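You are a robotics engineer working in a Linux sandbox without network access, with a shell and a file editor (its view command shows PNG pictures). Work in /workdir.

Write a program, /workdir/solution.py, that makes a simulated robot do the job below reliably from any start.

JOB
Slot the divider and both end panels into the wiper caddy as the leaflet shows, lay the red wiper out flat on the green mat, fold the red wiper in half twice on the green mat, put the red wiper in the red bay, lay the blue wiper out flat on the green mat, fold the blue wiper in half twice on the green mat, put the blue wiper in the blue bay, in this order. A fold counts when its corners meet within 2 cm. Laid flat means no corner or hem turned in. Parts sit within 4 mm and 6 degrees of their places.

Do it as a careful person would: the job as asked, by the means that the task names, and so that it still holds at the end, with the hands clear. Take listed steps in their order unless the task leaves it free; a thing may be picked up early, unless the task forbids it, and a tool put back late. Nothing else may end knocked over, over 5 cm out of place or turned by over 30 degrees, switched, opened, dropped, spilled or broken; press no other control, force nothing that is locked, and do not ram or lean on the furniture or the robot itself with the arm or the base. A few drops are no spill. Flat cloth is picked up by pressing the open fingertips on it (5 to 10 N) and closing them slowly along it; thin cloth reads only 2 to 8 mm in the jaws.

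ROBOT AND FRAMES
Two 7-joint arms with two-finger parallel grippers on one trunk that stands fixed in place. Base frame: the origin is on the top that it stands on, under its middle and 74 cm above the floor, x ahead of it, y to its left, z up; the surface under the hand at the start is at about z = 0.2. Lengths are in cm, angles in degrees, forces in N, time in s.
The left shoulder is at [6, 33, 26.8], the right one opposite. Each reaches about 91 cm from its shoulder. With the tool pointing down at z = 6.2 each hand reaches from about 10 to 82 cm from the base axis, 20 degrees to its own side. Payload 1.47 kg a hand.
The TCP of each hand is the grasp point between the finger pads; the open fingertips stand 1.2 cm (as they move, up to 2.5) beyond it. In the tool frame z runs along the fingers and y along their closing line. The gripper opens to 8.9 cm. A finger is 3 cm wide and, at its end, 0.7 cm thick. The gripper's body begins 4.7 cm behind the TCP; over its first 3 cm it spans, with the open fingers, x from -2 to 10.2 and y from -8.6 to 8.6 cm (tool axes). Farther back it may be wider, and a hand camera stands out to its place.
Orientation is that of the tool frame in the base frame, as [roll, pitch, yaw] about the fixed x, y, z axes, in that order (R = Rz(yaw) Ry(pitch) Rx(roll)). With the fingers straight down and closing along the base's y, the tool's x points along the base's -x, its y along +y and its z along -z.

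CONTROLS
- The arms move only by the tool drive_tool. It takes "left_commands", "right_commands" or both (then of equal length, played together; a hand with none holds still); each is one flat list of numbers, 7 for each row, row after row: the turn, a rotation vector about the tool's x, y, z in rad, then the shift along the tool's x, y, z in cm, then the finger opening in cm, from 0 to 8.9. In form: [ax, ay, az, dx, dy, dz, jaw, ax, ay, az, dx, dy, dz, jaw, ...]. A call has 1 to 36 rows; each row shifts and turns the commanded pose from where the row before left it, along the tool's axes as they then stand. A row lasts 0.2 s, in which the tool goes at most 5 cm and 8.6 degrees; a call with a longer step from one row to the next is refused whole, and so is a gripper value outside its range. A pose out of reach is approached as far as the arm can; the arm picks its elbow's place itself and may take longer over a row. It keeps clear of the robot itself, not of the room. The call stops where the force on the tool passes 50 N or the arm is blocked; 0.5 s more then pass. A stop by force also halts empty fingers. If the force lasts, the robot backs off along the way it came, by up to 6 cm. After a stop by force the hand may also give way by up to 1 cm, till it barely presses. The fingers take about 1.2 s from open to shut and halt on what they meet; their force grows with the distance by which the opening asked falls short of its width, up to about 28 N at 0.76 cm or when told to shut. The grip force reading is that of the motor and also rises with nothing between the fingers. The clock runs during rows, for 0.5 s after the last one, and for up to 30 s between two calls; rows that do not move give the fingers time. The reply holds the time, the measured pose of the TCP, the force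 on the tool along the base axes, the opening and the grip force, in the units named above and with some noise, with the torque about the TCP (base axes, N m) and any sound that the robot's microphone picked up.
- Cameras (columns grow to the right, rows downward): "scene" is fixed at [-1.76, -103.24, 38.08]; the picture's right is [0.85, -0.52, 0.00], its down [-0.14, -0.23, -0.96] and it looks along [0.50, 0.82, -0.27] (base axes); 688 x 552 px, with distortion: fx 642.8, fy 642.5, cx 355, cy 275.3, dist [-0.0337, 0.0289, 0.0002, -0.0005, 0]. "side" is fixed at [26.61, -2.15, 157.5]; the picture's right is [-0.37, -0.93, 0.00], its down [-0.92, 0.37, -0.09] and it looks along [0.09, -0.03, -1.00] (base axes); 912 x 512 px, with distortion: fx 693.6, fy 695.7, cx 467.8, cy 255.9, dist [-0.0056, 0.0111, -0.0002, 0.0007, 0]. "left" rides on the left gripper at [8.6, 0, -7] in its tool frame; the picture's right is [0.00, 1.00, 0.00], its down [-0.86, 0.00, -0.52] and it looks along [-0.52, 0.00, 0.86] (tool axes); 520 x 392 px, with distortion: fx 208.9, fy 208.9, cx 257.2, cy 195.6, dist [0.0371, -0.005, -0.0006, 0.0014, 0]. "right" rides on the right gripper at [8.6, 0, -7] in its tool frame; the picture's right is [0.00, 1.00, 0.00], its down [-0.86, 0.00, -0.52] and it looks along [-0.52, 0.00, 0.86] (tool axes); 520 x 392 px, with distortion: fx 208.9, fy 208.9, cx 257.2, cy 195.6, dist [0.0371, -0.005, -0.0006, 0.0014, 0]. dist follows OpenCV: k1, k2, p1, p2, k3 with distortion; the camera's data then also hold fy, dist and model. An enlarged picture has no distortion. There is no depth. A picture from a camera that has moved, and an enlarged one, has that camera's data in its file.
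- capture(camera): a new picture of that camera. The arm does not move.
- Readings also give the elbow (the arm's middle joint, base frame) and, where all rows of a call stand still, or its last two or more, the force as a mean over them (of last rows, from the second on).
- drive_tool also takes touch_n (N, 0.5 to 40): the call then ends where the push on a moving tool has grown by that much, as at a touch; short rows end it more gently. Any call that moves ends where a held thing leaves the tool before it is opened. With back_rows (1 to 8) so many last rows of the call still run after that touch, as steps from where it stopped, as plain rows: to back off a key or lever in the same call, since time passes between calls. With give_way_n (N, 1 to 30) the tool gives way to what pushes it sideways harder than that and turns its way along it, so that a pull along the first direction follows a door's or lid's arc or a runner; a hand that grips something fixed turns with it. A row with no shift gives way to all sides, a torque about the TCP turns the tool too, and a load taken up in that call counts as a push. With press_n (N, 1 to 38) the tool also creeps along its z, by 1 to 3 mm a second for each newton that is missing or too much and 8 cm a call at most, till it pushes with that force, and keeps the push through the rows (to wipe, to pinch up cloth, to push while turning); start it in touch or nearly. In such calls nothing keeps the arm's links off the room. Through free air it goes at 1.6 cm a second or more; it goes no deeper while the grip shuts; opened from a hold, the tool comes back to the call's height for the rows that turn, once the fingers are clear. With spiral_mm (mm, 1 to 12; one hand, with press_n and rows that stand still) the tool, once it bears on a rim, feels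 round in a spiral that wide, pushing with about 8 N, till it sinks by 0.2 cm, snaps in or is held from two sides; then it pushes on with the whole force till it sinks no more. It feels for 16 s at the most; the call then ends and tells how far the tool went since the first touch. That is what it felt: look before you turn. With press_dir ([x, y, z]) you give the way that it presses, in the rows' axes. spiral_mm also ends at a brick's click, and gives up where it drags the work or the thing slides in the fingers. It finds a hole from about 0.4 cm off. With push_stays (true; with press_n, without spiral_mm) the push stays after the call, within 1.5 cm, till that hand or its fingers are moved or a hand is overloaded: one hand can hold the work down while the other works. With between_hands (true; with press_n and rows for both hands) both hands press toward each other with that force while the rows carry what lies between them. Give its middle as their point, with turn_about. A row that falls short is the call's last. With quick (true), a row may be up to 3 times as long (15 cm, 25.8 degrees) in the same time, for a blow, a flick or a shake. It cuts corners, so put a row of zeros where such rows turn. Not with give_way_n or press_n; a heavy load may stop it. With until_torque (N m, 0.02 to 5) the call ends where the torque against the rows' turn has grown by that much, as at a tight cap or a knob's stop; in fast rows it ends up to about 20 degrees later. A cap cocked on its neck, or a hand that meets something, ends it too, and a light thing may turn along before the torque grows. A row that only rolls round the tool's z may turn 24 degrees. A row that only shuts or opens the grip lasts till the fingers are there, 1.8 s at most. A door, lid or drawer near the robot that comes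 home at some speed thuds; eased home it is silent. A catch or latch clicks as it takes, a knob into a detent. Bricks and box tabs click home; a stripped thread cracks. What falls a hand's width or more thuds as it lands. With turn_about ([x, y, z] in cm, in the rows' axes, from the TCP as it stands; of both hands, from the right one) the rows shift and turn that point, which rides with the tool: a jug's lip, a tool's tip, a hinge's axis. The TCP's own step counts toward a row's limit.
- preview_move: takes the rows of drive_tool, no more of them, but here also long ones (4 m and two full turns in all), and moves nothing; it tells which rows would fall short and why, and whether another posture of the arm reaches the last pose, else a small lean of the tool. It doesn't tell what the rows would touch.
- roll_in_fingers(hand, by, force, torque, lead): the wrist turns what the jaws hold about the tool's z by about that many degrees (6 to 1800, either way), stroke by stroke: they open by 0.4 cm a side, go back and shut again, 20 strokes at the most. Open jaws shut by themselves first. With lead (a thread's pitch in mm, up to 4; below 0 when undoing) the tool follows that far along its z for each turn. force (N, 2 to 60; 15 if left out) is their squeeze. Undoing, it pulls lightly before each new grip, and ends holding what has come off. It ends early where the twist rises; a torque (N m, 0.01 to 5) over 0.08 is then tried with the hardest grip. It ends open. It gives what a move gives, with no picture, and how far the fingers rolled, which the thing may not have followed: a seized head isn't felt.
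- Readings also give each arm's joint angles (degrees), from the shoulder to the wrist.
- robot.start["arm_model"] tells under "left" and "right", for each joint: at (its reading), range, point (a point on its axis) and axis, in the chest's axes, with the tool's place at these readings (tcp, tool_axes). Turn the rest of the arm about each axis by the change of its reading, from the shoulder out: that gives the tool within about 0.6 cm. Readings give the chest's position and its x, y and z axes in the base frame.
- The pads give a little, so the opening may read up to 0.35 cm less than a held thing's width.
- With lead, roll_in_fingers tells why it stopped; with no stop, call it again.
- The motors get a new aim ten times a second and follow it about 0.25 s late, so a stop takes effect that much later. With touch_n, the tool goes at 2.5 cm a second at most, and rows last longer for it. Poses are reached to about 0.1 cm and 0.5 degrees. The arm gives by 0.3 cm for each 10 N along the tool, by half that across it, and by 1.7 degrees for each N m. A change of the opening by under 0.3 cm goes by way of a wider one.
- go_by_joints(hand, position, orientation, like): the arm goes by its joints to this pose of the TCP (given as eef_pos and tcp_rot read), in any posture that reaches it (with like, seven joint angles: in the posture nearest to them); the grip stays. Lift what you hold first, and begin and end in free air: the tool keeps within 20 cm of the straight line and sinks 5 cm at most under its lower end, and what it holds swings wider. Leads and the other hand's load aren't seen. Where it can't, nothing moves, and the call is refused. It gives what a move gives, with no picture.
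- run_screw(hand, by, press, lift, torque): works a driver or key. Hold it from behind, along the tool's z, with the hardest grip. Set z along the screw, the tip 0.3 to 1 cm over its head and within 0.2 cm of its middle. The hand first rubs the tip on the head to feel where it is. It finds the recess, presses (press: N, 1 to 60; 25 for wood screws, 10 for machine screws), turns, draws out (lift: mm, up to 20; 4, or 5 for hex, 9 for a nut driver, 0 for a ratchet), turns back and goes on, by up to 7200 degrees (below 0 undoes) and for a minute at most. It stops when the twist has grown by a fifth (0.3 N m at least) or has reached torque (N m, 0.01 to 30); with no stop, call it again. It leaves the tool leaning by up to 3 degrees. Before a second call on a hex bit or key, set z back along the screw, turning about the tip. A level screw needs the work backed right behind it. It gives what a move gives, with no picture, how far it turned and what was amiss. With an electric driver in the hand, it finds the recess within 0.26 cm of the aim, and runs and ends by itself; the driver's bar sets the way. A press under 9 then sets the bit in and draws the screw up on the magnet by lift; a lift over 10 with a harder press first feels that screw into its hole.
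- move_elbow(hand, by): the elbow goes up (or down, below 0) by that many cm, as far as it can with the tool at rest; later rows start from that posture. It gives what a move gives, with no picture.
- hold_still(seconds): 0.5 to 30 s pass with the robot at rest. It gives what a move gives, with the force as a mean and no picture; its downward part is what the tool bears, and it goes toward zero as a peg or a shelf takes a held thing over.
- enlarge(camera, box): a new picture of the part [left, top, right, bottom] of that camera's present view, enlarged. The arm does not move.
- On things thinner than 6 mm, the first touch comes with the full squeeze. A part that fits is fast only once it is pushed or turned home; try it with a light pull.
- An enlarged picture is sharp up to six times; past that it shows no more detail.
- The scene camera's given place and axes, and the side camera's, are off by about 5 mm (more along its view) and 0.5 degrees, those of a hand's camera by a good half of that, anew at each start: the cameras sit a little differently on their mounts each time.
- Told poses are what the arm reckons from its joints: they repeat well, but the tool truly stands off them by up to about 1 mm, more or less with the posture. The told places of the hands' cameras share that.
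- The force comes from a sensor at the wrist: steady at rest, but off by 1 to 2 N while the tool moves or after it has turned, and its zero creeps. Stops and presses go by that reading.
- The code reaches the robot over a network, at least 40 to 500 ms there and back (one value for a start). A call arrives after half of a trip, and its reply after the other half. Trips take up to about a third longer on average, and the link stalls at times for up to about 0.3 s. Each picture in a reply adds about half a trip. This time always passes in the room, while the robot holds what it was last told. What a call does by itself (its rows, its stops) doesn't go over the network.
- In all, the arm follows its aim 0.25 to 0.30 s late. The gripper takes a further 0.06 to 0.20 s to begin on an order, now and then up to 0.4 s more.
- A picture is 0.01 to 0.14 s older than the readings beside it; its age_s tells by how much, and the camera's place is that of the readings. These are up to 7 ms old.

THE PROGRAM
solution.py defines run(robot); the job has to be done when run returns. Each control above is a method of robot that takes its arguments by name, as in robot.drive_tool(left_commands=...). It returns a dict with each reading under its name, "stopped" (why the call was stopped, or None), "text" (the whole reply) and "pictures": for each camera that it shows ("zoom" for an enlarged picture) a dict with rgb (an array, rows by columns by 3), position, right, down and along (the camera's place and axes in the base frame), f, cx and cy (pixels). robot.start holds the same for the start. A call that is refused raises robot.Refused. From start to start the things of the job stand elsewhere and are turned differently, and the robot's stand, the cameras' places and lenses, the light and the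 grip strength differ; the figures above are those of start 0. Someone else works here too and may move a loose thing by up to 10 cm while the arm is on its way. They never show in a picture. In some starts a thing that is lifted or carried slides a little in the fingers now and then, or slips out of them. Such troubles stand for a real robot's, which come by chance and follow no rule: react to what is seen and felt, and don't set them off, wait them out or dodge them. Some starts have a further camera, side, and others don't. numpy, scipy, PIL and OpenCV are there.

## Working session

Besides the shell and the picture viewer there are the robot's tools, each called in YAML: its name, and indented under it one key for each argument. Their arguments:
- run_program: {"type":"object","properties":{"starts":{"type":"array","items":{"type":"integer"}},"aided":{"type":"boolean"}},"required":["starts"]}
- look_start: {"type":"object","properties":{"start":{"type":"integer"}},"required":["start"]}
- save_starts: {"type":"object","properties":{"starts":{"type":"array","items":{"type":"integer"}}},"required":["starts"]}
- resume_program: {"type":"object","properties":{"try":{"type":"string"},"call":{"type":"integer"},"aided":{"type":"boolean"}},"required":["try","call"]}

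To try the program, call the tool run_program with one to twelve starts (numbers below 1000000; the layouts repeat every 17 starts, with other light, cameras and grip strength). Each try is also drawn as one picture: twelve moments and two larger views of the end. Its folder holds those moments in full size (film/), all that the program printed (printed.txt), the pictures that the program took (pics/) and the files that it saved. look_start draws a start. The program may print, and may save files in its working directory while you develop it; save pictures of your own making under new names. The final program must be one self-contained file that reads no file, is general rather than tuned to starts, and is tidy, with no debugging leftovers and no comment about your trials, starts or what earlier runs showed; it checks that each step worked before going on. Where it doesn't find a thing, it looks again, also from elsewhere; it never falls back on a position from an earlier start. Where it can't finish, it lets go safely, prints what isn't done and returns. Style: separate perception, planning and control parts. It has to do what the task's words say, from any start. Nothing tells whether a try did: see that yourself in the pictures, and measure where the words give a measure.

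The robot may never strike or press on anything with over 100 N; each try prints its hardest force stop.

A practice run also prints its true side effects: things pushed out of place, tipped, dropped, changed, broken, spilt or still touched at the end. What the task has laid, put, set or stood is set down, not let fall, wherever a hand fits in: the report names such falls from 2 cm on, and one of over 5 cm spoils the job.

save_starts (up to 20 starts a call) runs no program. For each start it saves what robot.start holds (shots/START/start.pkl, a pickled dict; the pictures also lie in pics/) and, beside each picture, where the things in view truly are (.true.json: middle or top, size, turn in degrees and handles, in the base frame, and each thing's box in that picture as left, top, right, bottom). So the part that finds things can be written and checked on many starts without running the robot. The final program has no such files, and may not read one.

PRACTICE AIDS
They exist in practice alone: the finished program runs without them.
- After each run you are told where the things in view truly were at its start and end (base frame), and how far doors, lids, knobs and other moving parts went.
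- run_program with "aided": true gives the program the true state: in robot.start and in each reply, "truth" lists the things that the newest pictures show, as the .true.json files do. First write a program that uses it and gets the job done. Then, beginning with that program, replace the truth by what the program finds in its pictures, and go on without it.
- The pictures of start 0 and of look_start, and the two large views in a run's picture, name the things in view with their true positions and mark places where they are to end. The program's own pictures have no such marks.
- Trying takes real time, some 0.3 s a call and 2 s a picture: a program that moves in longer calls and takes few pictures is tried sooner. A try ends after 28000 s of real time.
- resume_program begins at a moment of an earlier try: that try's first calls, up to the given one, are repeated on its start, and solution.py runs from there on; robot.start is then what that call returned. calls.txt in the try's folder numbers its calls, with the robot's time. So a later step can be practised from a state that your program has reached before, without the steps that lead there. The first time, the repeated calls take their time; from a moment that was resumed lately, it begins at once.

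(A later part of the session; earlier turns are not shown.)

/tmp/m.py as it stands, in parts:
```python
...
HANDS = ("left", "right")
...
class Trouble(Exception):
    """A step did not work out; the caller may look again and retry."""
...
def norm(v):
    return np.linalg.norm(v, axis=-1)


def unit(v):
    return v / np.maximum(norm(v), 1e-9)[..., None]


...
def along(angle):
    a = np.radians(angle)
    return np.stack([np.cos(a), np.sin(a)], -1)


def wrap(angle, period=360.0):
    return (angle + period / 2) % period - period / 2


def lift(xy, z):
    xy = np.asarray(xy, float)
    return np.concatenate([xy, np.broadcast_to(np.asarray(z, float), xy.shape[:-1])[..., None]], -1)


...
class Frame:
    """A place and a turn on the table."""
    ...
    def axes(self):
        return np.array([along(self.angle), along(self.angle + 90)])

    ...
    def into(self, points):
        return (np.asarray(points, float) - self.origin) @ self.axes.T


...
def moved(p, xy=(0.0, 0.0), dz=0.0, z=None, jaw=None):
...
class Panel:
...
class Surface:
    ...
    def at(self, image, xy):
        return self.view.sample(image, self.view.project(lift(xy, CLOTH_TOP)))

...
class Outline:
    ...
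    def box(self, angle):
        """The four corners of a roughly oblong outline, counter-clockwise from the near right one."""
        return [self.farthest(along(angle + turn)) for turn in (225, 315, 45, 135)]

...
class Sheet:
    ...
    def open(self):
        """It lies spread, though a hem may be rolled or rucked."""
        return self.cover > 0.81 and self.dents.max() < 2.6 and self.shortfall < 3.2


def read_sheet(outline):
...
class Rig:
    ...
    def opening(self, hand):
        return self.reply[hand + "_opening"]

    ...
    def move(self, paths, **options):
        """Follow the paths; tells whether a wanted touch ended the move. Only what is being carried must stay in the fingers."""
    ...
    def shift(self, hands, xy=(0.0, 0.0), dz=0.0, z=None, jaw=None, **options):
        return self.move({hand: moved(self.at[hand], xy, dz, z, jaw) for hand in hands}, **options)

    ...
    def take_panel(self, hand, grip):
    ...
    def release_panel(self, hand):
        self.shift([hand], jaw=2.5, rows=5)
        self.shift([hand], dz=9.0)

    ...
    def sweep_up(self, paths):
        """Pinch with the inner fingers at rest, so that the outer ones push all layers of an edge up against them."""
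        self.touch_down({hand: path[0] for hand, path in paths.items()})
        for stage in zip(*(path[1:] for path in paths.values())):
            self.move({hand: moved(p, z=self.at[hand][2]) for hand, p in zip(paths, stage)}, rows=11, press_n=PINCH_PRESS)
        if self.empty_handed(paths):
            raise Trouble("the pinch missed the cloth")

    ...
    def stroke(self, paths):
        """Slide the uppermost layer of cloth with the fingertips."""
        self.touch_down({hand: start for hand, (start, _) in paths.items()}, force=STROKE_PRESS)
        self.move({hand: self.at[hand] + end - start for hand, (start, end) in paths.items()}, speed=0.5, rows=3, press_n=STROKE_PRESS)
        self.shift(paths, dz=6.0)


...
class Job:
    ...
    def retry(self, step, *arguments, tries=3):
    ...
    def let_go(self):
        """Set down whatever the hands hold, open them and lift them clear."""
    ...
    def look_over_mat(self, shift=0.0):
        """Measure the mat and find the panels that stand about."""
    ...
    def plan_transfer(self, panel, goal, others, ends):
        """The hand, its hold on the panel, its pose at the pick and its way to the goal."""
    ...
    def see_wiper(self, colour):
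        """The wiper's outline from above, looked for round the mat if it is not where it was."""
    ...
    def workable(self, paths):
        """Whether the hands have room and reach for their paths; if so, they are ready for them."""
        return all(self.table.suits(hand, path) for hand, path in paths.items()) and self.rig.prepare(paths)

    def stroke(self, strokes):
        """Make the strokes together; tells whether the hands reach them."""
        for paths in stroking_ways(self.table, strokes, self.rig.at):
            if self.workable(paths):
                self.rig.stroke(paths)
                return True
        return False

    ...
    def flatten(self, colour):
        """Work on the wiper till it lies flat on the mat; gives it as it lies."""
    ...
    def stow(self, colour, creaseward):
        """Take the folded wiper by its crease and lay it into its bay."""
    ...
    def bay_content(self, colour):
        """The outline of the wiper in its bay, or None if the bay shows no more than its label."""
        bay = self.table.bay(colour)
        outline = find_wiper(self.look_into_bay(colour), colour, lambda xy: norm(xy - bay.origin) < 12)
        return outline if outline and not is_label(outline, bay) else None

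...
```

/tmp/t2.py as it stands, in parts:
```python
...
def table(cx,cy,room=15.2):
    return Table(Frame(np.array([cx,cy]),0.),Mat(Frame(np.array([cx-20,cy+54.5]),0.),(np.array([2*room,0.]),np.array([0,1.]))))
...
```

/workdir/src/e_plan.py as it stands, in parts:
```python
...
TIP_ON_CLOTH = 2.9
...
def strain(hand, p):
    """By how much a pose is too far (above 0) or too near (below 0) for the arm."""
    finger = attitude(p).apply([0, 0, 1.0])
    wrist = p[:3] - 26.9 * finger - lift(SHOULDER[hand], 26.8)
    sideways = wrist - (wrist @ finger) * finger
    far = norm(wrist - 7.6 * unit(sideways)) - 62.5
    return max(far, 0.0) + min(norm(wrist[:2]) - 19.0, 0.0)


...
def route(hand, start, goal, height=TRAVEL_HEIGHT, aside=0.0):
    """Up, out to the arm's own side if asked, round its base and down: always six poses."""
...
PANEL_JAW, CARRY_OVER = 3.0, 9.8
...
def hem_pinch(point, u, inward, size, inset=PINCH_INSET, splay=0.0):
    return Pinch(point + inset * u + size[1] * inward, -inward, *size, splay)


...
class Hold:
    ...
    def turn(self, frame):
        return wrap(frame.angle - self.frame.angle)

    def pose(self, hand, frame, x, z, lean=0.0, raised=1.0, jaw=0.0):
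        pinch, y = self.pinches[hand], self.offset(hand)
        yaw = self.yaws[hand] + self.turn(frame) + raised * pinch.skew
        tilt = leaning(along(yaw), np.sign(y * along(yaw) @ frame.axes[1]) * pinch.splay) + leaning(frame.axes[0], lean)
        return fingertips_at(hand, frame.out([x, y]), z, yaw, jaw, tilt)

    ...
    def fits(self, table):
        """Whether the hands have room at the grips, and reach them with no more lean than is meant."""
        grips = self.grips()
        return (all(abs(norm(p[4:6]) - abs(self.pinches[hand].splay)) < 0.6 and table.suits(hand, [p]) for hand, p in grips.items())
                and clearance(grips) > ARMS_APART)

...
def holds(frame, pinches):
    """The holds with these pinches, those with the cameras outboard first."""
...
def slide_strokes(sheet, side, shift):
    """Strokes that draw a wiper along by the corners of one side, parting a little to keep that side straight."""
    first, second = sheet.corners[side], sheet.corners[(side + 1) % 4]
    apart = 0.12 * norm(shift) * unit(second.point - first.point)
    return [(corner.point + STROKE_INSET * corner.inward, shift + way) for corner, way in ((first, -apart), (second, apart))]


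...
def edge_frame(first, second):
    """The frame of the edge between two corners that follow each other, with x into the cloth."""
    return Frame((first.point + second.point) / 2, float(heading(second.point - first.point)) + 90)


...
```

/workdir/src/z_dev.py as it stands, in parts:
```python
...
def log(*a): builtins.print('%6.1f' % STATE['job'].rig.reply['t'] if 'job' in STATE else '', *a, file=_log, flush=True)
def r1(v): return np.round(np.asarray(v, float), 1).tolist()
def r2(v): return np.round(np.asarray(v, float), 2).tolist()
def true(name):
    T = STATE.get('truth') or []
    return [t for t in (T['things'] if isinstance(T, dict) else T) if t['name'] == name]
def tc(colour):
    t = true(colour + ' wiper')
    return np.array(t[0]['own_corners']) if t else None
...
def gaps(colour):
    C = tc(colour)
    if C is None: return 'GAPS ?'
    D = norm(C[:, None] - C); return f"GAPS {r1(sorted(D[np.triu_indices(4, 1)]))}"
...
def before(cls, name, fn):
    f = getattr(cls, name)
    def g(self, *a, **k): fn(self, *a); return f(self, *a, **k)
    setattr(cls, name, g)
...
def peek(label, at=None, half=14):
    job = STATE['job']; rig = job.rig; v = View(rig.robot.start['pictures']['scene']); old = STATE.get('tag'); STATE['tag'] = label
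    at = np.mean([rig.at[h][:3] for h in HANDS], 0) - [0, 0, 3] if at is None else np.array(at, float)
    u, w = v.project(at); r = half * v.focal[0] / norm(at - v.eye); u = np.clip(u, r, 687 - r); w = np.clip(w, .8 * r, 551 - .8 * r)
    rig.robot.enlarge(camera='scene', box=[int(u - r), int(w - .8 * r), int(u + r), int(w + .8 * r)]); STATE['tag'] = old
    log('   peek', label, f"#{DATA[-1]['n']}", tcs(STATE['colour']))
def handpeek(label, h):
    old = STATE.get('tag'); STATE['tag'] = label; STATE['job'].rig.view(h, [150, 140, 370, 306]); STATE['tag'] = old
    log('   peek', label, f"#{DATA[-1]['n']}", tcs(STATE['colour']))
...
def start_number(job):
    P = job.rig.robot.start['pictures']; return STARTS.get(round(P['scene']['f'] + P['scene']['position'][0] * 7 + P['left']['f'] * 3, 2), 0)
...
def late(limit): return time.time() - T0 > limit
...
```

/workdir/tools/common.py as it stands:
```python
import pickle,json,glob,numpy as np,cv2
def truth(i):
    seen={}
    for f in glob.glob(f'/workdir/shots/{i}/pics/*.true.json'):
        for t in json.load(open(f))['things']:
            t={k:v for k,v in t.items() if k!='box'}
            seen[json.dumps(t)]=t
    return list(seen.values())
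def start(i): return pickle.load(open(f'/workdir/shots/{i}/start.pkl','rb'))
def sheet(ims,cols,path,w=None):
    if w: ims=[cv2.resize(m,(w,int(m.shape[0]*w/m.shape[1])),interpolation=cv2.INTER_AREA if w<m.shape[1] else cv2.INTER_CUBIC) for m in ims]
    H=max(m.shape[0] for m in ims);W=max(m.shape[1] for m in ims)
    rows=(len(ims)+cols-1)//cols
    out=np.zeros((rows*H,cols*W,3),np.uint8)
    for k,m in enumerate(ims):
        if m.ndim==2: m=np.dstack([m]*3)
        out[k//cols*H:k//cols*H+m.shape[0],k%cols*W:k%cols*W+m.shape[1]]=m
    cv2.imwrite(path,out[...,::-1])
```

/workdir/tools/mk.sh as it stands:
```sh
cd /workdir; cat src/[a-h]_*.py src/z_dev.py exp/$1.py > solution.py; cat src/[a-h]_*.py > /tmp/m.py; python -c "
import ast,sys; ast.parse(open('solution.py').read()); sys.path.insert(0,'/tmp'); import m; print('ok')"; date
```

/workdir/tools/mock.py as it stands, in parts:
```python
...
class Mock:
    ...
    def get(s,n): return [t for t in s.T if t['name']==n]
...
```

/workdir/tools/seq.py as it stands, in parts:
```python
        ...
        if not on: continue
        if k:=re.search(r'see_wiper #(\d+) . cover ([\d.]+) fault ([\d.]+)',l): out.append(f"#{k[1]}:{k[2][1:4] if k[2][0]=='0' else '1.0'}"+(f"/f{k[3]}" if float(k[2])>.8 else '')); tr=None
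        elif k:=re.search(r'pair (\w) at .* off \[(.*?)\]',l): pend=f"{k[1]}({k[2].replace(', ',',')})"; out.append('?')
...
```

```bash
cd /workdir && python - <<'E'
import re
p='src/e_plan.py'; s=open(p).read()
s=s.replace("return max(far, 0.0) + min(norm(wrist[:2]) - 19.0, 0.0)","return max(far, 0.0) + min(norm(wrist[:2]) - 19.0, norm(wrist) - 23.0, 0.0)")
open(p,'w').write(s)
E
sed -n 215,243p src/e_plan.py; cat > exp/h1.py <<'E'
LIMIT = 1250
def _late(s, *a):
    if late(LIMIT) and STATE.get('stage') == 0: raise TimeoutError
before(Job, 'see_wiper', _late)
def clear_mat(job):
    rig, t = job.rig, job.table
    for again in range(3):
        job.look_over_mat(); P = [p for p in job.loose if p.score > 0.42]
        if not P: return
        for k, p in enumerate(list(P)):
            P.remove(p)
            try:
                for dx, dy in ((0, -20), (-8, -24), (6, -17)):
                    plan = job.plan_transfer(p, Panel(p.kind, Frame(t.caddy.out([9.0 * k - 9 + dx, dy]), p.frame.angle)), P, (0,))
                    if plan: break
                if not plan: P.append(p); continue
                h, _, pick, way = plan; rig.take_panel(h, pick)
                rig.move({h: route(h, rig.at[h], moved(way[0], dz=0.4, jaw=0.0), way[0][2] + CARRY_OVER)}); rig.release_panel(h)
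            except Trouble as e: log('clear', e); job.let_go()
def flip_holds(A, pinch_of, splays):
    first, second = A; edge = edge_frame(first, second); u = unit(second.point - first.point); found = []
    for sp, order in itertools.product(splays, (HANDS, HANDS[::-1])):
        P = [hem_pinch(c.point, way, along(edge.angle), (w, pinch_of['root']), inset, s) for c, way, w, inset, s in zip(A, (u, -u), pinch_of['w'], pinch_of['inset'], sp)]
        found += holds(Frame(edge.out([pinch_of['root'], 0.0]), edge.angle), dict(zip(order, P)))[:2]
    return found
def flip_plan(hold, sweeps, root, B, lean, top):
    end = edge_frame(*B); end = Frame(end.out([root, 0.0]), end.angle + 180); L = norm(end.origin - hold.frame.origin)
    sw = {h: [hold.pose(h, hold.frame, (o + i) / 2 - root, TIP_ON_CLOTH, -r, jaw=i - o) for o, i, r in s] for h, s in zip(hold.pinches, sweeps)}
    mid = lambda d: Frame(hold.frame.origin + d / L * (end.origin - hold.frame.origin), hold.frame.angle + d / L * hold.turn(end))
    st = [(0.8, 2, 0), (3.5, 5.5, 0), (7.5, 7.5, 0.2), (L / 2, 8, 0.5), (L - 5.5, 6.5, 0.9), (L - 1.8, top + 2, 1), (L, top, 1)]
    way = {h: [hold.pose(h, mid(d), 0.0, 2.7 + z, lean * k) for d, z, k in st] for h in HANDS}
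    rel = {h: [hold.pose(h, end, 0.7, 2.7 + top + 0.3 + lean / 25, lean, jaw=4.2)] for h in HANDS}
    return sw, way, rel, end
def report(label, colour, B):
    e = edge_frame(*B); C = tc(colour)
    if C is None: log('RES', label, 'unseen'); return None
    C = np.c_[e.into(C[:, :2]), C[:, 2]]; log('RES', label, r1(C), gaps(colour).split(',')[:2] if STATE['stage'] == 1 else gaps(colour), 'top', true(colour + ' wiper')[0]['top_z']); return C
def flip(job, colour, options, root, lean, top, label):
    rig = job.rig
    for hold, sweeps, B in options:
        sw, way, rel, end = flip_plan(hold, sweeps, root, B, lean, top)
        if hold.fits(job.table) and job.workable({h: sw[h][:1] + way[h] + rel[h] for h in HANDS}): break
    else: raise Trouble('no flip in reach')
    log('FLIP', label, 'dir', round(hold.frame.angle), {h: (p.splay, r1(p.place)) for h, p in hold.pinches.items()}, 'leans', [r1(way[h][-1][4:6]) for h in HANDS])
    h0 = next(iter(hold.pinches)); rig.sweep_up(sw)
    rig.move({h: w[:2] for h, w in way.items()}, speed=1.5); handpeek('lifted', h0); C = tc(colour)
    if C is not None: log('  LIFT', r2([rig.opening(h) for h in hold.pinches]), r1(np.c_[hold.frame.into(C[:, :2]), C[:, 2] - rig.at[h0][2] + 2.5]))
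    rig.move({h: w[2:] for h, w in way.items()}, speed=1.5, turn=4.0); handpeek('down', h0); report(label + ' down', colour, B)
    rig.move(rel, rows=5); rig.shift(HANDS); handpeek('open', h0)
    rig.move({h: hold.pose(h, end, 1.5, 9.0, 0.0, jaw=4.2) for h in HANDS}); peek('after', lift(end.origin, 1.0), 15 if STATE['stage'] == 1 else 9)
    job.table.sighted[colour] = end.out([-4.0, 0.0]); C = report(label + ' free', colour, B)
    if C is not None and np.ptp(C[:, 0]) > 1.6:
        z = 3.2 + 0.3 * (STATE['stage'] - 1); handpeek('free', h0)
        rig.move({h: [hold.pose(h, end, x, zz, jaw=0.4) for x, zz in ((-3.5, 8), (-3.5, z))] for h in HANDS}, speed=2.5)
        rig.move({h: [hold.pose(h, end, x, zz, jaw=0.4) for x, zz in ((root + 0.8, z), (root + 0.8, 8))] for h in HANDS}, speed=1.0)
        peek('wiped', lift(end.origin, 1.0), 15 if STATE['stage'] == 1 else 9); report(label + ' wiped', colour, B)
    return end
def true_pairs(colour, e):
    C = tc(colour); y = e.into(C[:, :2])[:, 1]; return [C[k][np.argsort(C[k][:, 2])] for k in (y > 0, y <= 0)]
def first(job, colour, sheet, n):
    STATE['stage'] = 1; c = sheet.corners
    o, root = ((0.6, 3.0), (0.6, 3.8), (-0.5, 2.8), (-0.5, 3.6))[n % 4]; lean, top = ((0, 0.8), (0, 2.5), (22, 1.2))[n // 4 % 3]
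    s = ((o, root, 2.0 * (o < 0)), (root, root, 3.0 * (o < 0))); spec = dict(root=root, w=(root - o,) * 2, inset=(1.4, 1.4))
    near = [(h, (s, s), (c[1], c[2])) for h in flip_holds((c[3], c[0]), spec, [(0, 0)])]; far = [(h, (s, s), (c[3], c[0])) for h in flip_holds((c[1], c[2]), spec, [(0, 0)])]
    try: end = flip(job, colour, far + near if lean else near + far, root, lean, top, f'F1 o{o} r{root} l{lean} t{top}')
    except Trouble as e:
        if 'reach' not in str(e): raise
        job.stroke(slide_strokes(sheet, 3, -4.0 * along(sheet.frame.angle))); c = read_sheet(job.see_wiper(colour)).corners
        end = flip(job, colour, [(h, (s, s), (c[1], c[2])) for h in flip_holds((c[3], c[0]), spec, [(0, 0)])], root, min(lean, 12), top, f'F1 o{o} r{root} l{min(lean, 12)} t{top}')
    B = [p.point for p in c if end.into(p.point)[0] > -8]; inw = -along(end.angle)
    for k in range(3):
        outline = job.see_wiper(colour); C = tc(colour); st = []
        for b in B:
            two = C[np.argsort(norm(C[:, :2] - b))[:2], :2]; err = two[0] - two[1] + 0.2 * inw
            if norm(err) > 0.7: st.append((two[1] + 2.3 * inw - 2.3 * np.sign(end.into(b)[1]) * end.axes[1], err))
        if not st or k == 2: break
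        job.stroke(st) or [job.stroke([x]) for x in st]
    D = np.sort(norm(C[:, None] - C)[np.triu_indices(4, 1)]); log('RES F1 final', r1(D[:2]))
    if D[1] > 1.8: raise Trouble('first fold off')
    return outline, inw
def second(job, colour, outline, creaseward, n):
    STATE['stage'] = 2; c = outline.box(outline.turn()); rig = job.rig
    root, margin = ((2.8, 0), (3.6, 0), (3.4, 0.8))[n % 3]; lean, top = ((0, 1.2), (25, 1.4))[n // 3 % 2]; pref = n // 6 % 2
    sp = [(0, 21), (4, 21), (8, 17), (12, 12), (15, 15)] if pref else [(12, 12), (15, 15), (8, 17), (4, 21)]
    o = 0.35 if margin else -0.6; hem = ((o, root, 4.5), ((o + root) / 2, root, 7.0), (root, root, 7.0)); cr = ((-0.4, root, 2.0), (root / 2, root, 3.0), (root, root, 3.0))
    def options(c):
        out = []
        for A, B in (((c[2], c[3]), (c[0], c[1])), ((c[0], c[1]), (c[2], c[3]))):
            k = 1 if A[0].point @ creaseward < A[1].point @ creaseward else -1
            for h in flip_holds(A, dict(root=root, w=(root + 0.6,) * 2, inset=(1.7, 1.7)), [x[::k] for x in sp]):
                h.pinches = dict(list(h.pinches.items())[::k]); out.append((h, (hem, cr), B))
        return sorted(out, key=lambda x: [tuple(p.splay for p in x[0].pinches.values()) == tuple(y) for y in sp].index(True))
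    opts = options(c)
    if margin:
        for x in opts:
            sw, way, rel, _ = flip_plan(x[0], x[1], root, x[2], lean, top)
            if x[0].fits(job.table) and job.workable({h: sw[h][:1] + way[h] + rel[h] for h in HANDS}): break
        hold = x[0]; p = next(iter(hold.pinches.values())); C = tc(colour); two = C[np.argsort(norm(C[:, :2] - p.place))[:2]]; two = two[np.argsort(two[:, 2])]
        have = (two[1, :2] - two[0, :2]) @ hold.frame.axes[0]; log('  margin had', r1(have))
        if have < 0.6: job.stroke([(p.place + 0.5 * creaseward, (margin + 0.2 - have) * hold.frame.axes[0])])
        outline = job.see_wiper(colour); opts = [x for x in options(outline.box(outline.turn())) if abs(wrap(x[0].frame.angle - hold.frame.angle)) < 40]
    end = flip(job, colour, opts, root, lean, top, f'F2 r{root} m{margin} l{lean} p{pref}')
    job.see_wiper(colour); log('RES F2 final', gaps(colour)); return -along(end.angle)
ORDER = [0, 3, 4, 5, 8, 10, 11, 12, 13, 14, 15, 16]
def _steps(job):
    yield 'survey', lambda: job.retry(job.survey)
    yield 'clear', lambda: clear_mat(job)
    def trial(colour, n):
        for k in range(3):
            sheet = job.flatten(colour)
            try: way = second(job, colour, *first(job, colour, sheet, n + 5 * k), n + 5 * k)
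            except Trouble as e: log('RES trouble', e); job.let_go(); continue
            C = tc(colour)
            if norm(C[:, None] - C).max() < 3.0:
                job.stow(colour, way); job.bay_content(colour); return
    n = ORDER.index(start_number(job)) if start_number(job) in ORDER else 0
    yield 'red', lambda: trial('red', n)
    yield 'blue', lambda: trial('blue', n + 7)
Job.steps = _steps
E
sh tools/mk.sh h1; cat tools/mockf.sh; wc -l tools/mock*.py
```

```text
    u = end * along(goal.frame.angle)
    corner, rim, way = lift(goal.frame.origin + PANEL_HALF * u, goal.floor), CADDY_RIM - CADDY_FLOOR, []
    for angle, slide, height in ((6, -0.35, rim + 1.0), (6, -0.35, rim - 0.6), (6, 0.18, rim - 0.6),
                                 (0, 0.2, rim - 0.6), (0, 0.0, rim - 0.9), (0, 0.0, -1.0)):
        turn = Rotation.from_rotvec(lift(leaning(u, angle), 0), degrees=True)
        position = corner + turn.apply(place[:3] - corner) + lift(slide * u, height)
        way.append(pose_from(position, turn * attitude(place), moved(place, jaw=0.0)))
    return way


def set_aside(table, panel, others):
    """The panel as it would stand at the freest place of the mat."""
    mat, (low, high) = table.mat.frame, table.free_span()
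    places = [Panel(panel.kind, Frame(mat.out([x, y]), mat.angle + turn))
              for x in (11.0, 17.0) for y in np.arange(low + 12, high - 8, 4.0) for turn in (0, 90)]
    return max(places, key=lambda place: min(15.0, *map(place.distance, others)) - norm(place.frame.origin - panel.frame.origin) / 20)


def transfers(table, panel, goal, others):
    """Ways to take a panel to a goal, as (hand, flip at the pick, flip at the goal, pitch, offset), easiest first."""
    ways = []
    for hand, take, put, (pitch, offset) in itertools.product(HANDS, (0, 180), (0, 180), PANEL_HOLDS):
        ends = panel_grip(hand, panel, take, pitch, offset), panel_grip(hand, goal, put, pitch, offset)
        if (all(table.roomy(p, caddy=False) and twist(hand, p) < 160 and abs(strain(hand, p)) < 4 for p in ends)
                and not any(fouls(ends[0], other.ridge()) for other in others)):
            cost = (abs(pitch) / 6 + abs(offset) / 2 + abs(ends[0][3] - ends[1][3]) / 90 + 3 * (hand == "left")
                    + sum(abs(strain(hand, p)) + max(0, twist(hand, p) - 110) / 15 for p in ends))
            ways.append((cost, (hand, take, put, pitch, offset)))
    return [way for _, way in sorted(ways, key=lambda way: way[0])]
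ok
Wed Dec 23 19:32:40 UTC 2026
for s in "$@"; do echo "== $s"; python tools/mock.py $s | sed -n '/VARIANT/,$p' | grep -vE "unseen$|empty_handed|tauten|GAPS \?$" | cut -c1-${W:-150} | sed -E 's/ +/ /g; s/, /,/g' | head -${N:-70}; done
73 tools/mock.py
```

```bash
cd /workdir && cat tools/mock.py | cut -c1-260
```

```text
import sys,os,importlib.util; sys.path.insert(0,'/workdir/tools')
from common import *
from scipy.spatial.transform import Rotation as R
os.makedirs('/tmp/mock',exist_ok=True); os.chdir('/tmp/mock')
spec=importlib.util.spec_from_file_location('sol','/workdir/solution.py'); S=importlib.util.module_from_spec(spec); sys.modules['sol']=S; spec.loader.exec_module(S)
class Mock:
    class Refused(Exception): pass
    def __init__(s,i):
        s.start=start(i); s.T=truth(i); s.t=0; s.p={h:np.array(s.start[h+'_eef_pos']) for h in S.HANDS}; s.R={h:R.from_euler('xyz',s.start[h+'_tcp_rot'],degrees=True) for h in S.HANDS}
        s.j={h:8.9 for h in S.HANDS}; s.stage={'red':0,'blue':0}; s.cad=np.array(s.get('wiper caddy')[0]['centre'][:2]); s.cloth={}; s.held=None
        for c in s.stage: m=np.array(s.get(c+' wiper')[0]['centre'][:2]); s.cloth[c]=m+np.array([[8,-9],[8,-2],[5,5],[-2,9],[-7,2],[-4,-6],[1,-9]])
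    def get(s,n): return [t for t in s.T if t['name']==n]
    def reply(s,stop=None):
        r={'t':s.t,'stopped':stop,'text':'t: ','pictures':{}}
        for h in S.HANDS: r.update({h+'_eef_pos':s.p[h].tolist(),h+'_tcp_rot':s.R[h].as_euler('xyz',degrees=True).tolist(),h+'_opening':max(s.j[h],.22),h+'_force':[0,0,0],h+'_moment':[0,0,0],h+'_grip_force':1,h+'_joint angles':[0,0,0,0,0,0,float(S.wrap(S.SIDE[
        return r
    def drive_tool(s,**k):
        for h in S.HANDS:
            if h+'_commands' in k:
                rows=np.reshape(k[h+'_commands'],(-1,7)); assert 1<=len(rows)<=36; q=3 if k.get('quick') else 1
                for r in rows:
                    assert np.linalg.norm(r[3:6])<=5*q and np.degrees(np.linalg.norm(r[:3]))<=8.6*q,r
                    s.p[h]=s.p[h]+s.R[h].apply(r[3:6]); s.R[h]=s.R[h]*R.from_rotvec(r[:3])
                    if s.j[h]>0 and r[6]==0 and s.p[h][2]>4: s.held=min([t for t in s.T if t['name'].startswith('caddy ')],key=lambda t:np.linalg.norm(t['centre'][:2]-s.p[h][:2]))
                    if s.held and s.j[h]==0 and r[6]>0: (s.held.update(centre=[s.p[h][0],s.cad[1],3],yaw=90,foot_top_z=[.6,0]) if abs(s.p[h][1]-s.cad[1])<9 else s.held.update(centre=[s.p[h][0],s.p[h][1],3],yaw=float(S.heading(s.R[h].apply([1,0,0]))))); s.held=
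                    s.j[h]=r[6]
        s.t+=.2*len(rows)+.6; return s.reply()
    def go_by_joints(s,hand,position,orientation,like):
        s.p[hand]=np.array(position); s.R[hand]=R.from_euler('xyz',orientation,degrees=True); s.t+=4; return s.reply()
    def preview_move(s,**k): return {'text':'every row is in reach'}
    def pic(s,h,f,cx,cy):
        ax=s.R[h].apply([[0,1,0],[-.857,0,-.515],[-.515,0,.857]]); o=s.p[h]+s.R[h].apply([8.6,0,-7]); im=np.full((392,520,3),110,np.uint8)
        def poly(P,z,col):
            P=np.array(P,float); P=P if P.shape[1]==3 else S.lift(P,z); P=np.concatenate([np.linspace(a,b,20) for a,b in zip(P,np.roll(P,-1,0))]); c=(P-o)@ax.T; c[:,2]=np.maximum(c[:,2],1)
            cv2.fillPoly(im,[np.int32(np.clip(c[:,:2]/c[:,2:]*f+[cx,cy],-9000,9000)*16)],col,cv2.LINE_AA,4)
        Q=np.array([[-1,-1],[1,-1],[1,1],[-1,1]]); poly(s.cad+[5.8,22]+Q*[25.8,32.5],.2,(55,90,60)); poly(s.cad+Q*[19.5,9.3],.6,(125,125,125))
        poly(s.cad+[-8.9,0]+Q*[5.5,6.5],.6,(170,60,50)); poly(s.cad+[8.9,0]+Q*[5.5,6.5],.6,(55,90,150))
        L=s.get('wiper caddy leaflet')[0]; F=S.Frame(np.array(L['centre'][:2]),L['yaw']%180-90); poly(S.lift(F.out(Q*[9.6,21]),[.2,20,20,.2]),0,(200,190,170))
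        for t in s.T:
            if t['name'].startswith('caddy '):
                F=S.Frame(np.array(t['centre'][:2]),t['yaw']); z=t['foot_top_z'][0]; H=t['size'][2]; poly(F.out(Q*[7.5,1.4]),z+.25,(190,190,190)); poly(S.lift(F.out(Q*[8.9,0]),[z,z,z+H,z+H]),0,(90,90,90)); poly(F.out(Q*[8.9,.15]),z+H,(230,230,230))
        for c,col in (('red',(170,60,55)),('blue',(55,90,150))): poly(s.cloth[c],.45,col)
        return dict(rgb=im,position=o,right=ax[0],down=ax[1],along=ax[2],f=f,cx=cx,cy=cy)
    def capture(s,camera): return {'pictures':{camera:s.pic(camera,209,257,196)}}
    def enlarge(s,camera,box):
        if camera=='scene': camera='left'
        k=520/(box[2]-box[0]); return {'pictures':{'zoom':s.pic(camera,209*k,(257-box[0])*k,(196-box[1])*k)}}
M=Mock(int(sys.argv[1])); Q=np.array([[-1,-1],[1,-1],[1,1],[-1,1.]])
def hook(name,fn,before=False):
    if not hasattr(S.Job,name): return
    f=getattr(S.Job,name)
    def g(self,*a,**k):
        if before: fn(self,a,None)
        r=f(self,*a,**k)
        if not before: fn(self,a,r)
        return r
    setattr(S.Job,name,g)
def setc(c,P): M.cloth[c]=P; M.last=c
sp=lambda j:j.table.spot()[0]
hook('lay_from_tip',lambda j,a,r:setc(a[0],j.table.mat.frame.out([[15,0],[8.5,-25],[15,-37],[21.5,-25]])))
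def spr(j,a,r):
    if not r: return
    n=M.stage[a[0]]; M.stage[a[0]]+=1
    setc(a[0],sp(j).out([[[-9,0],[9,-18],[9,18]],Q*[12.5,13.75]+[-4,0] if a[0]=='red' else Q*[13.75,12.6]][min(n,1)]))
hook('lay_from_pair',spr)
def sl(j,a,r):
    if r: setc(a[0],j.table.sighted[a[0]]+Q*13.75)
hook('slide',sl)
hook('landed_corners',lambda j,a,r:setc(a[0],a[2].out((Q+[1,0])*[7,a[3]/2])),True)
hook('double_over',lambda j,a,r:setc(a[0],r[0].out((Q+[1,0])*[6.9,a[3]/2]-[float(os.environ.get('OV',0)),0])))
hook('stow',lambda j,a,r:setc(a[0],j.table.bay(a[0]).out(Q*(7 if not os.environ.get('BAD') else 8.8))))
hook('unstow',lambda j,a,r:setc(a[0],sp(j).out(Q*7)))
S.run(M); print(open('log.txt').read())
```

```bash
cd /workdir && ls && wc -l src/*.py exp/h1.py && cat exp/h1.py
```

```text
exp
old
pics
runs
shots
solution.py
src
start0
tools
v
   140 src/a_head.py
   191 src/b_view.py
   190 src/c_things.py
   252 src/d_cloth.py
   622 src/e_plan.py
   288 src/f_rig.py
   423 src/g_job.py
   164 src/x_base.py
   130 src/z_dev.py
   119 exp/h1.py
  2519 total
LIMIT = 1250
def _late(s, *a):
    if late(LIMIT) and STATE.get('stage') == 0: raise TimeoutError
before(Job, 'see_wiper', _late)
def clear_mat(job):
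    rig, t = job.rig, job.table
    for again in range(3):
        job.look_over_mat(); P = [p for p in job.loose if p.score > 0.42]
        if not P: return
        for k, p in enumerate(list(P)):
            P.remove(p)
            try:
                for dx, dy in ((0, -20), (-8, -24), (6, -17)):
                    plan = job.plan_transfer(p, Panel(p.kind, Frame(t.caddy.out([9.0 * k - 9 + dx, dy]), p.frame.angle)), P, (0,))
                    if plan: break
                if not plan: P.append(p); continue
                h, _, pick, way = plan; rig.take_panel(h, pick)
                rig.move({h: route(h, rig.at[h], moved(way[0], dz=0.4, jaw=0.0), way[0][2] + CARRY_OVER)}); rig.release_panel(h)
            except Trouble as e: log('clear', e); job.let_go()
def flip_holds(A, pinch_of, splays):
    first, second = A; edge = edge_frame(first, second); u = unit(second.point - first.point); found = []
    for sp, order in itertools.product(splays, (HANDS, HANDS[::-1])):
        P = [hem_pinch(c.point, way, along(edge.angle), (w, pinch_of['root']), inset, s) for c, way, w, inset, s in zip(A, (u, -u), pinch_of['w'], pinch_of['inset'], sp)]
        found += holds(Frame(edge.out([pinch_of['root'], 0.0]), edge.angle), dict(zip(order, P)))[:2]
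    return found
def flip_plan(hold, sweeps, root, B, lean, top):
    end = edge_frame(*B); end = Frame(end.out([root, 0.0]), end.angle + 180); L = norm(end.origin - hold.frame.origin)
    sw = {h: [hold.pose(h, hold.frame, (o + i) / 2 - root, TIP_ON_CLOTH, -r, jaw=i - o) for o, i, r in s] for h, s in zip(hold.pinches, sweeps)}
    mid = lambda d: Frame(hold.frame.origin + d / L * (end.origin - hold.frame.origin), hold.frame.angle + d / L * hold.turn(end))
    st = [(0.8, 2, 0), (3.5, 5.5, 0), (7.5, 7.5, 0.2), (L / 2, 8, 0.5), (L - 5.5, 6.5, 0.9), (L - 1.8, top + 2, 1), (L, top, 1)]
    way = {h: [hold.pose(h, mid(d), 0.0, 2.7 + z, lean * k) for d, z, k in st] for h in HANDS}
    rel = {h: [hold.pose(h, end, 0.7, 2.7 + top + 0.3 + lean / 25, lean, jaw=4.2)] for h in HANDS}
    return sw, way, rel, end
def report(label, colour, B):
    e = edge_frame(*B); C = tc(colour)
    if C is None: log('RES', label, 'unseen'); return None
    C = np.c_[e.into(C[:, :2]), C[:, 2]]; log('RES', label, r1(C), gaps(colour).split(',')[:2] if STATE['stage'] == 1 else gaps(colour), 'top', true(colour + ' wiper')[0]['top_z']); return C
def flip(job, colour, options, root, lean, top, label):
    rig = job.rig
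    for hold, sweeps, B in options:
        sw, way, rel, end = flip_plan(hold, sweeps, root, B, lean, top)
        if hold.fits(job.table) and job.workable({h: sw[h][:1] + way[h] + rel[h] for h in HANDS}): break
    else: raise Trouble('no flip in reach')
    log('FLIP', label, 'dir', round(hold.frame.angle), {h: (p.splay, r1(p.place)) for h, p in hold.pinches.items()}, 'leans', [r1(way[h][-1][4:6]) for h in HANDS])
    h0 = next(iter(hold.pinches)); rig.sweep_up(sw)
    rig.move({h: w[:2] for h, w in way.items()}, speed=1.5); handpeek('lifted', h0); C = tc(colour)
    if C is not None: log('  LIFT', r2([rig.opening(h) for h in hold.pinches]), r1(np.c_[hold.frame.into(C[:, :2]), C[:, 2] - rig.at[h0][2] + 2.5]))
    rig.move({h: w[2:] for h, w in way.items()}, speed=1.5, turn=4.0); handpeek('down', h0); report(label + ' down', colour, B)
    rig.move(rel, rows=5); rig.shift(HANDS); handpeek('open', h0)
    rig.move({h: hold.pose(h, end, 1.5, 9.0, 0.0, jaw=4.2) for h in HANDS}); peek('after', lift(end.origin, 1.0), 15 if STATE['stage'] == 1 else 9)
    job.table.sighted[colour] = end.out([-4.0, 0.0]); C = report(label + ' free', colour, B)
    if C is not None and np.ptp(C[:, 0]) > 1.6:
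        z = 3.2 + 0.3 * (STATE['stage'] - 1); handpeek('free', h0)
        rig.move({h: [hold.pose(h, end, x, zz, jaw=0.4) for x, zz in ((-3.5, 8), (-3.5, z))] for h in HANDS}, speed=2.5)
        rig.move({h: [hold.pose(h, end, x, zz, jaw=0.4) for x, zz in ((root + 0.8, z), (root + 0.8, 8))] for h in HANDS}, speed=1.0)
        peek('wiped', lift(end.origin, 1.0), 15 if STATE['stage'] == 1 else 9); report(label + ' wiped', colour, B)
    return end
def true_pairs(colour, e):
    C = tc(colour); y = e.into(C[:, :2])[:, 1]; return [C[k][np.argsort(C[k][:, 2])] for k in (y > 0, y <= 0)]
def first(job, colour, sheet, n):
    STATE['stage'] = 1; c = sheet.corners
    o, root = ((0.6, 3.0), (0.6, 3.8), (-0.5, 2.8), (-0.5, 3.6))[n % 4]; lean, top = ((0, 0.8), (0, 2.5), (22, 1.2))[n // 4 % 3]
    s = ((o, root, 2.0 * (o < 0)), (root, root, 3.0 * (o < 0))); spec = dict(root=root, w=(root - o,) * 2, inset=(1.4, 1.4))
    near = [(h, (s, s), (c[1], c[2])) for h in flip_holds((c[3], c[0]), spec, [(0, 0)])]; far = [(h, (s, s), (c[3], c[0])) for h in flip_holds((c[1], c[2]), spec, [(0, 0)])]
    try: end = flip(job, colour, far + near if lean else near + far, root, lean, top, f'F1 o{o} r{root} l{lean} t{top}')
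    except Trouble as e:
        if 'reach' not in str(e): raise
        job.stroke(slide_strokes(sheet, 3, -4.0 * along(sheet.frame.angle))); c = read_sheet(job.see_wiper(colour)).corners
        end = flip(job, colour, [(h, (s, s), (c[1], c[2])) for h in flip_holds((c[3], c[0]), spec, [(0, 0)])], root, min(lean, 12), top, f'F1 o{o} r{root} l{min(lean, 12)} t{top}')
    B = [p.point for p in c if end.into(p.point)[0] > -8]; inw = -along(end.angle)
    for k in range(3):
        outline = job.see_wiper(colour); C = tc(colour); st = []
        for b in B:
            two = C[np.argsort(norm(C[:, :2] - b))[:2], :2]; err = two[0] - two[1] + 0.2 * inw
            if norm(err) > 0.7: st.append((two[1] + 2.3 * inw - 2.3 * np.sign(end.into(b)[1]) * end.axes[1], err))
        if not st or k == 2: break
        job.stroke(st) or [job.stroke([x]) for x in st]
    D = np.sort(norm(C[:, None] - C)[np.triu_indices(4, 1)]); log('RES F1 final', r1(D[:2]))
    if D[1] > 1.8: raise Trouble('first fold off')
    return outline, inw
def second(job, colour, outline, creaseward, n):
    STATE['stage'] = 2; c = outline.box(outline.turn()); rig = job.rig
    root, margin = ((2.8, 0), (3.6, 0), (3.4, 0.8))[n % 3]; lean, top = ((0, 1.2), (25, 1.4))[n // 3 % 2]; pref = n // 6 % 2
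    sp = [(0, 21), (4, 21), (8, 17), (12, 12), (15, 15)] if pref else [(12, 12), (15, 15), (8, 17), (4, 21)]
    o = 0.35 if margin else -0.6; hem = ((o, root, 4.5), ((o + root) / 2, root, 7.0), (root, root, 7.0)); cr = ((-0.4, root, 2.0), (root / 2, root, 3.0), (root, root, 3.0))
    def options(c):
        out = []
        for A, B in (((c[2], c[3]), (c[0], c[1])), ((c[0], c[1]), (c[2], c[3]))):
            k = 1 if A[0].point @ creaseward < A[1].point @ creaseward else -1
            for h in flip_holds(A, dict(root=root, w=(root + 0.6,) * 2, inset=(1.7, 1.7)), [x[::k] for x in sp]):
                h.pinches = dict(list(h.pinches.items())[::k]); out.append((h, (hem, cr), B))
        return sorted(out, key=lambda x: [tuple(p.splay for p in x[0].pinches.values()) == tuple(y) for y in sp].index(True))
    opts = options(c)
    if margin:
        for x in opts:
            sw, way, rel, _ = flip_plan(x[0], x[1], root, x[2], lean, top)
            if x[0].fits(job.table) and job.workable({h: sw[h][:1] + way[h] + rel[h] for h in HANDS}): break
        hold = x[0]; p = next(iter(hold.pinches.values())); C = tc(colour); two = C[np.argsort(norm(C[:, :2] - p.place))[:2]]; two = two[np.argsort(two[:, 2])]
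        have = (two[1, :2] - two[0, :2]) @ hold.frame.axes[0]; log('  margin had', r1(have))
        if have < 0.6: job.stroke([(p.place + 0.5 * creaseward, (margin + 0.2 - have) * hold.frame.axes[0])])
        outline = job.see_wiper(colour); opts = [x for x in options(outline.box(outline.turn())) if abs(wrap(x[0].frame.angle - hold.frame.angle)) < 40]
    end = flip(job, colour, opts, root, lean, top, f'F2 r{root} m{margin} l{lean} p{pref}')
    job.see_wiper(colour); log('RES F2 final', gaps(colour)); return -along(end.angle)
ORDER = [0, 3, 4, 5, 8, 10, 11, 12, 13, 14, 15, 16]
def _steps(job):
    yield 'survey', lambda: job.retry(job.survey)
    yield 'clear', lambda: clear_mat(job)
    def trial(colour, n):
        for k in range(3):
            sheet = job.flatten(colour)
            try: way = second(job, colour, *first(job, colour, sheet, n + 5 * k), n + 5 * k)
            except Trouble as e: log('RES trouble', e); job.let_go(); continue
            C = tc(colour)
            if norm(C[:, None] - C).max() < 3.0:
                job.stow(colour, way); job.bay_content(colour); return
    n = ORDER.index(start_number(job)) if start_number(job) in ORDER else 0
    yield 'red', lambda: trial('red', n)
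    yield 'blue', lambda: trial('blue', n + 7)
Job.steps = _steps
```

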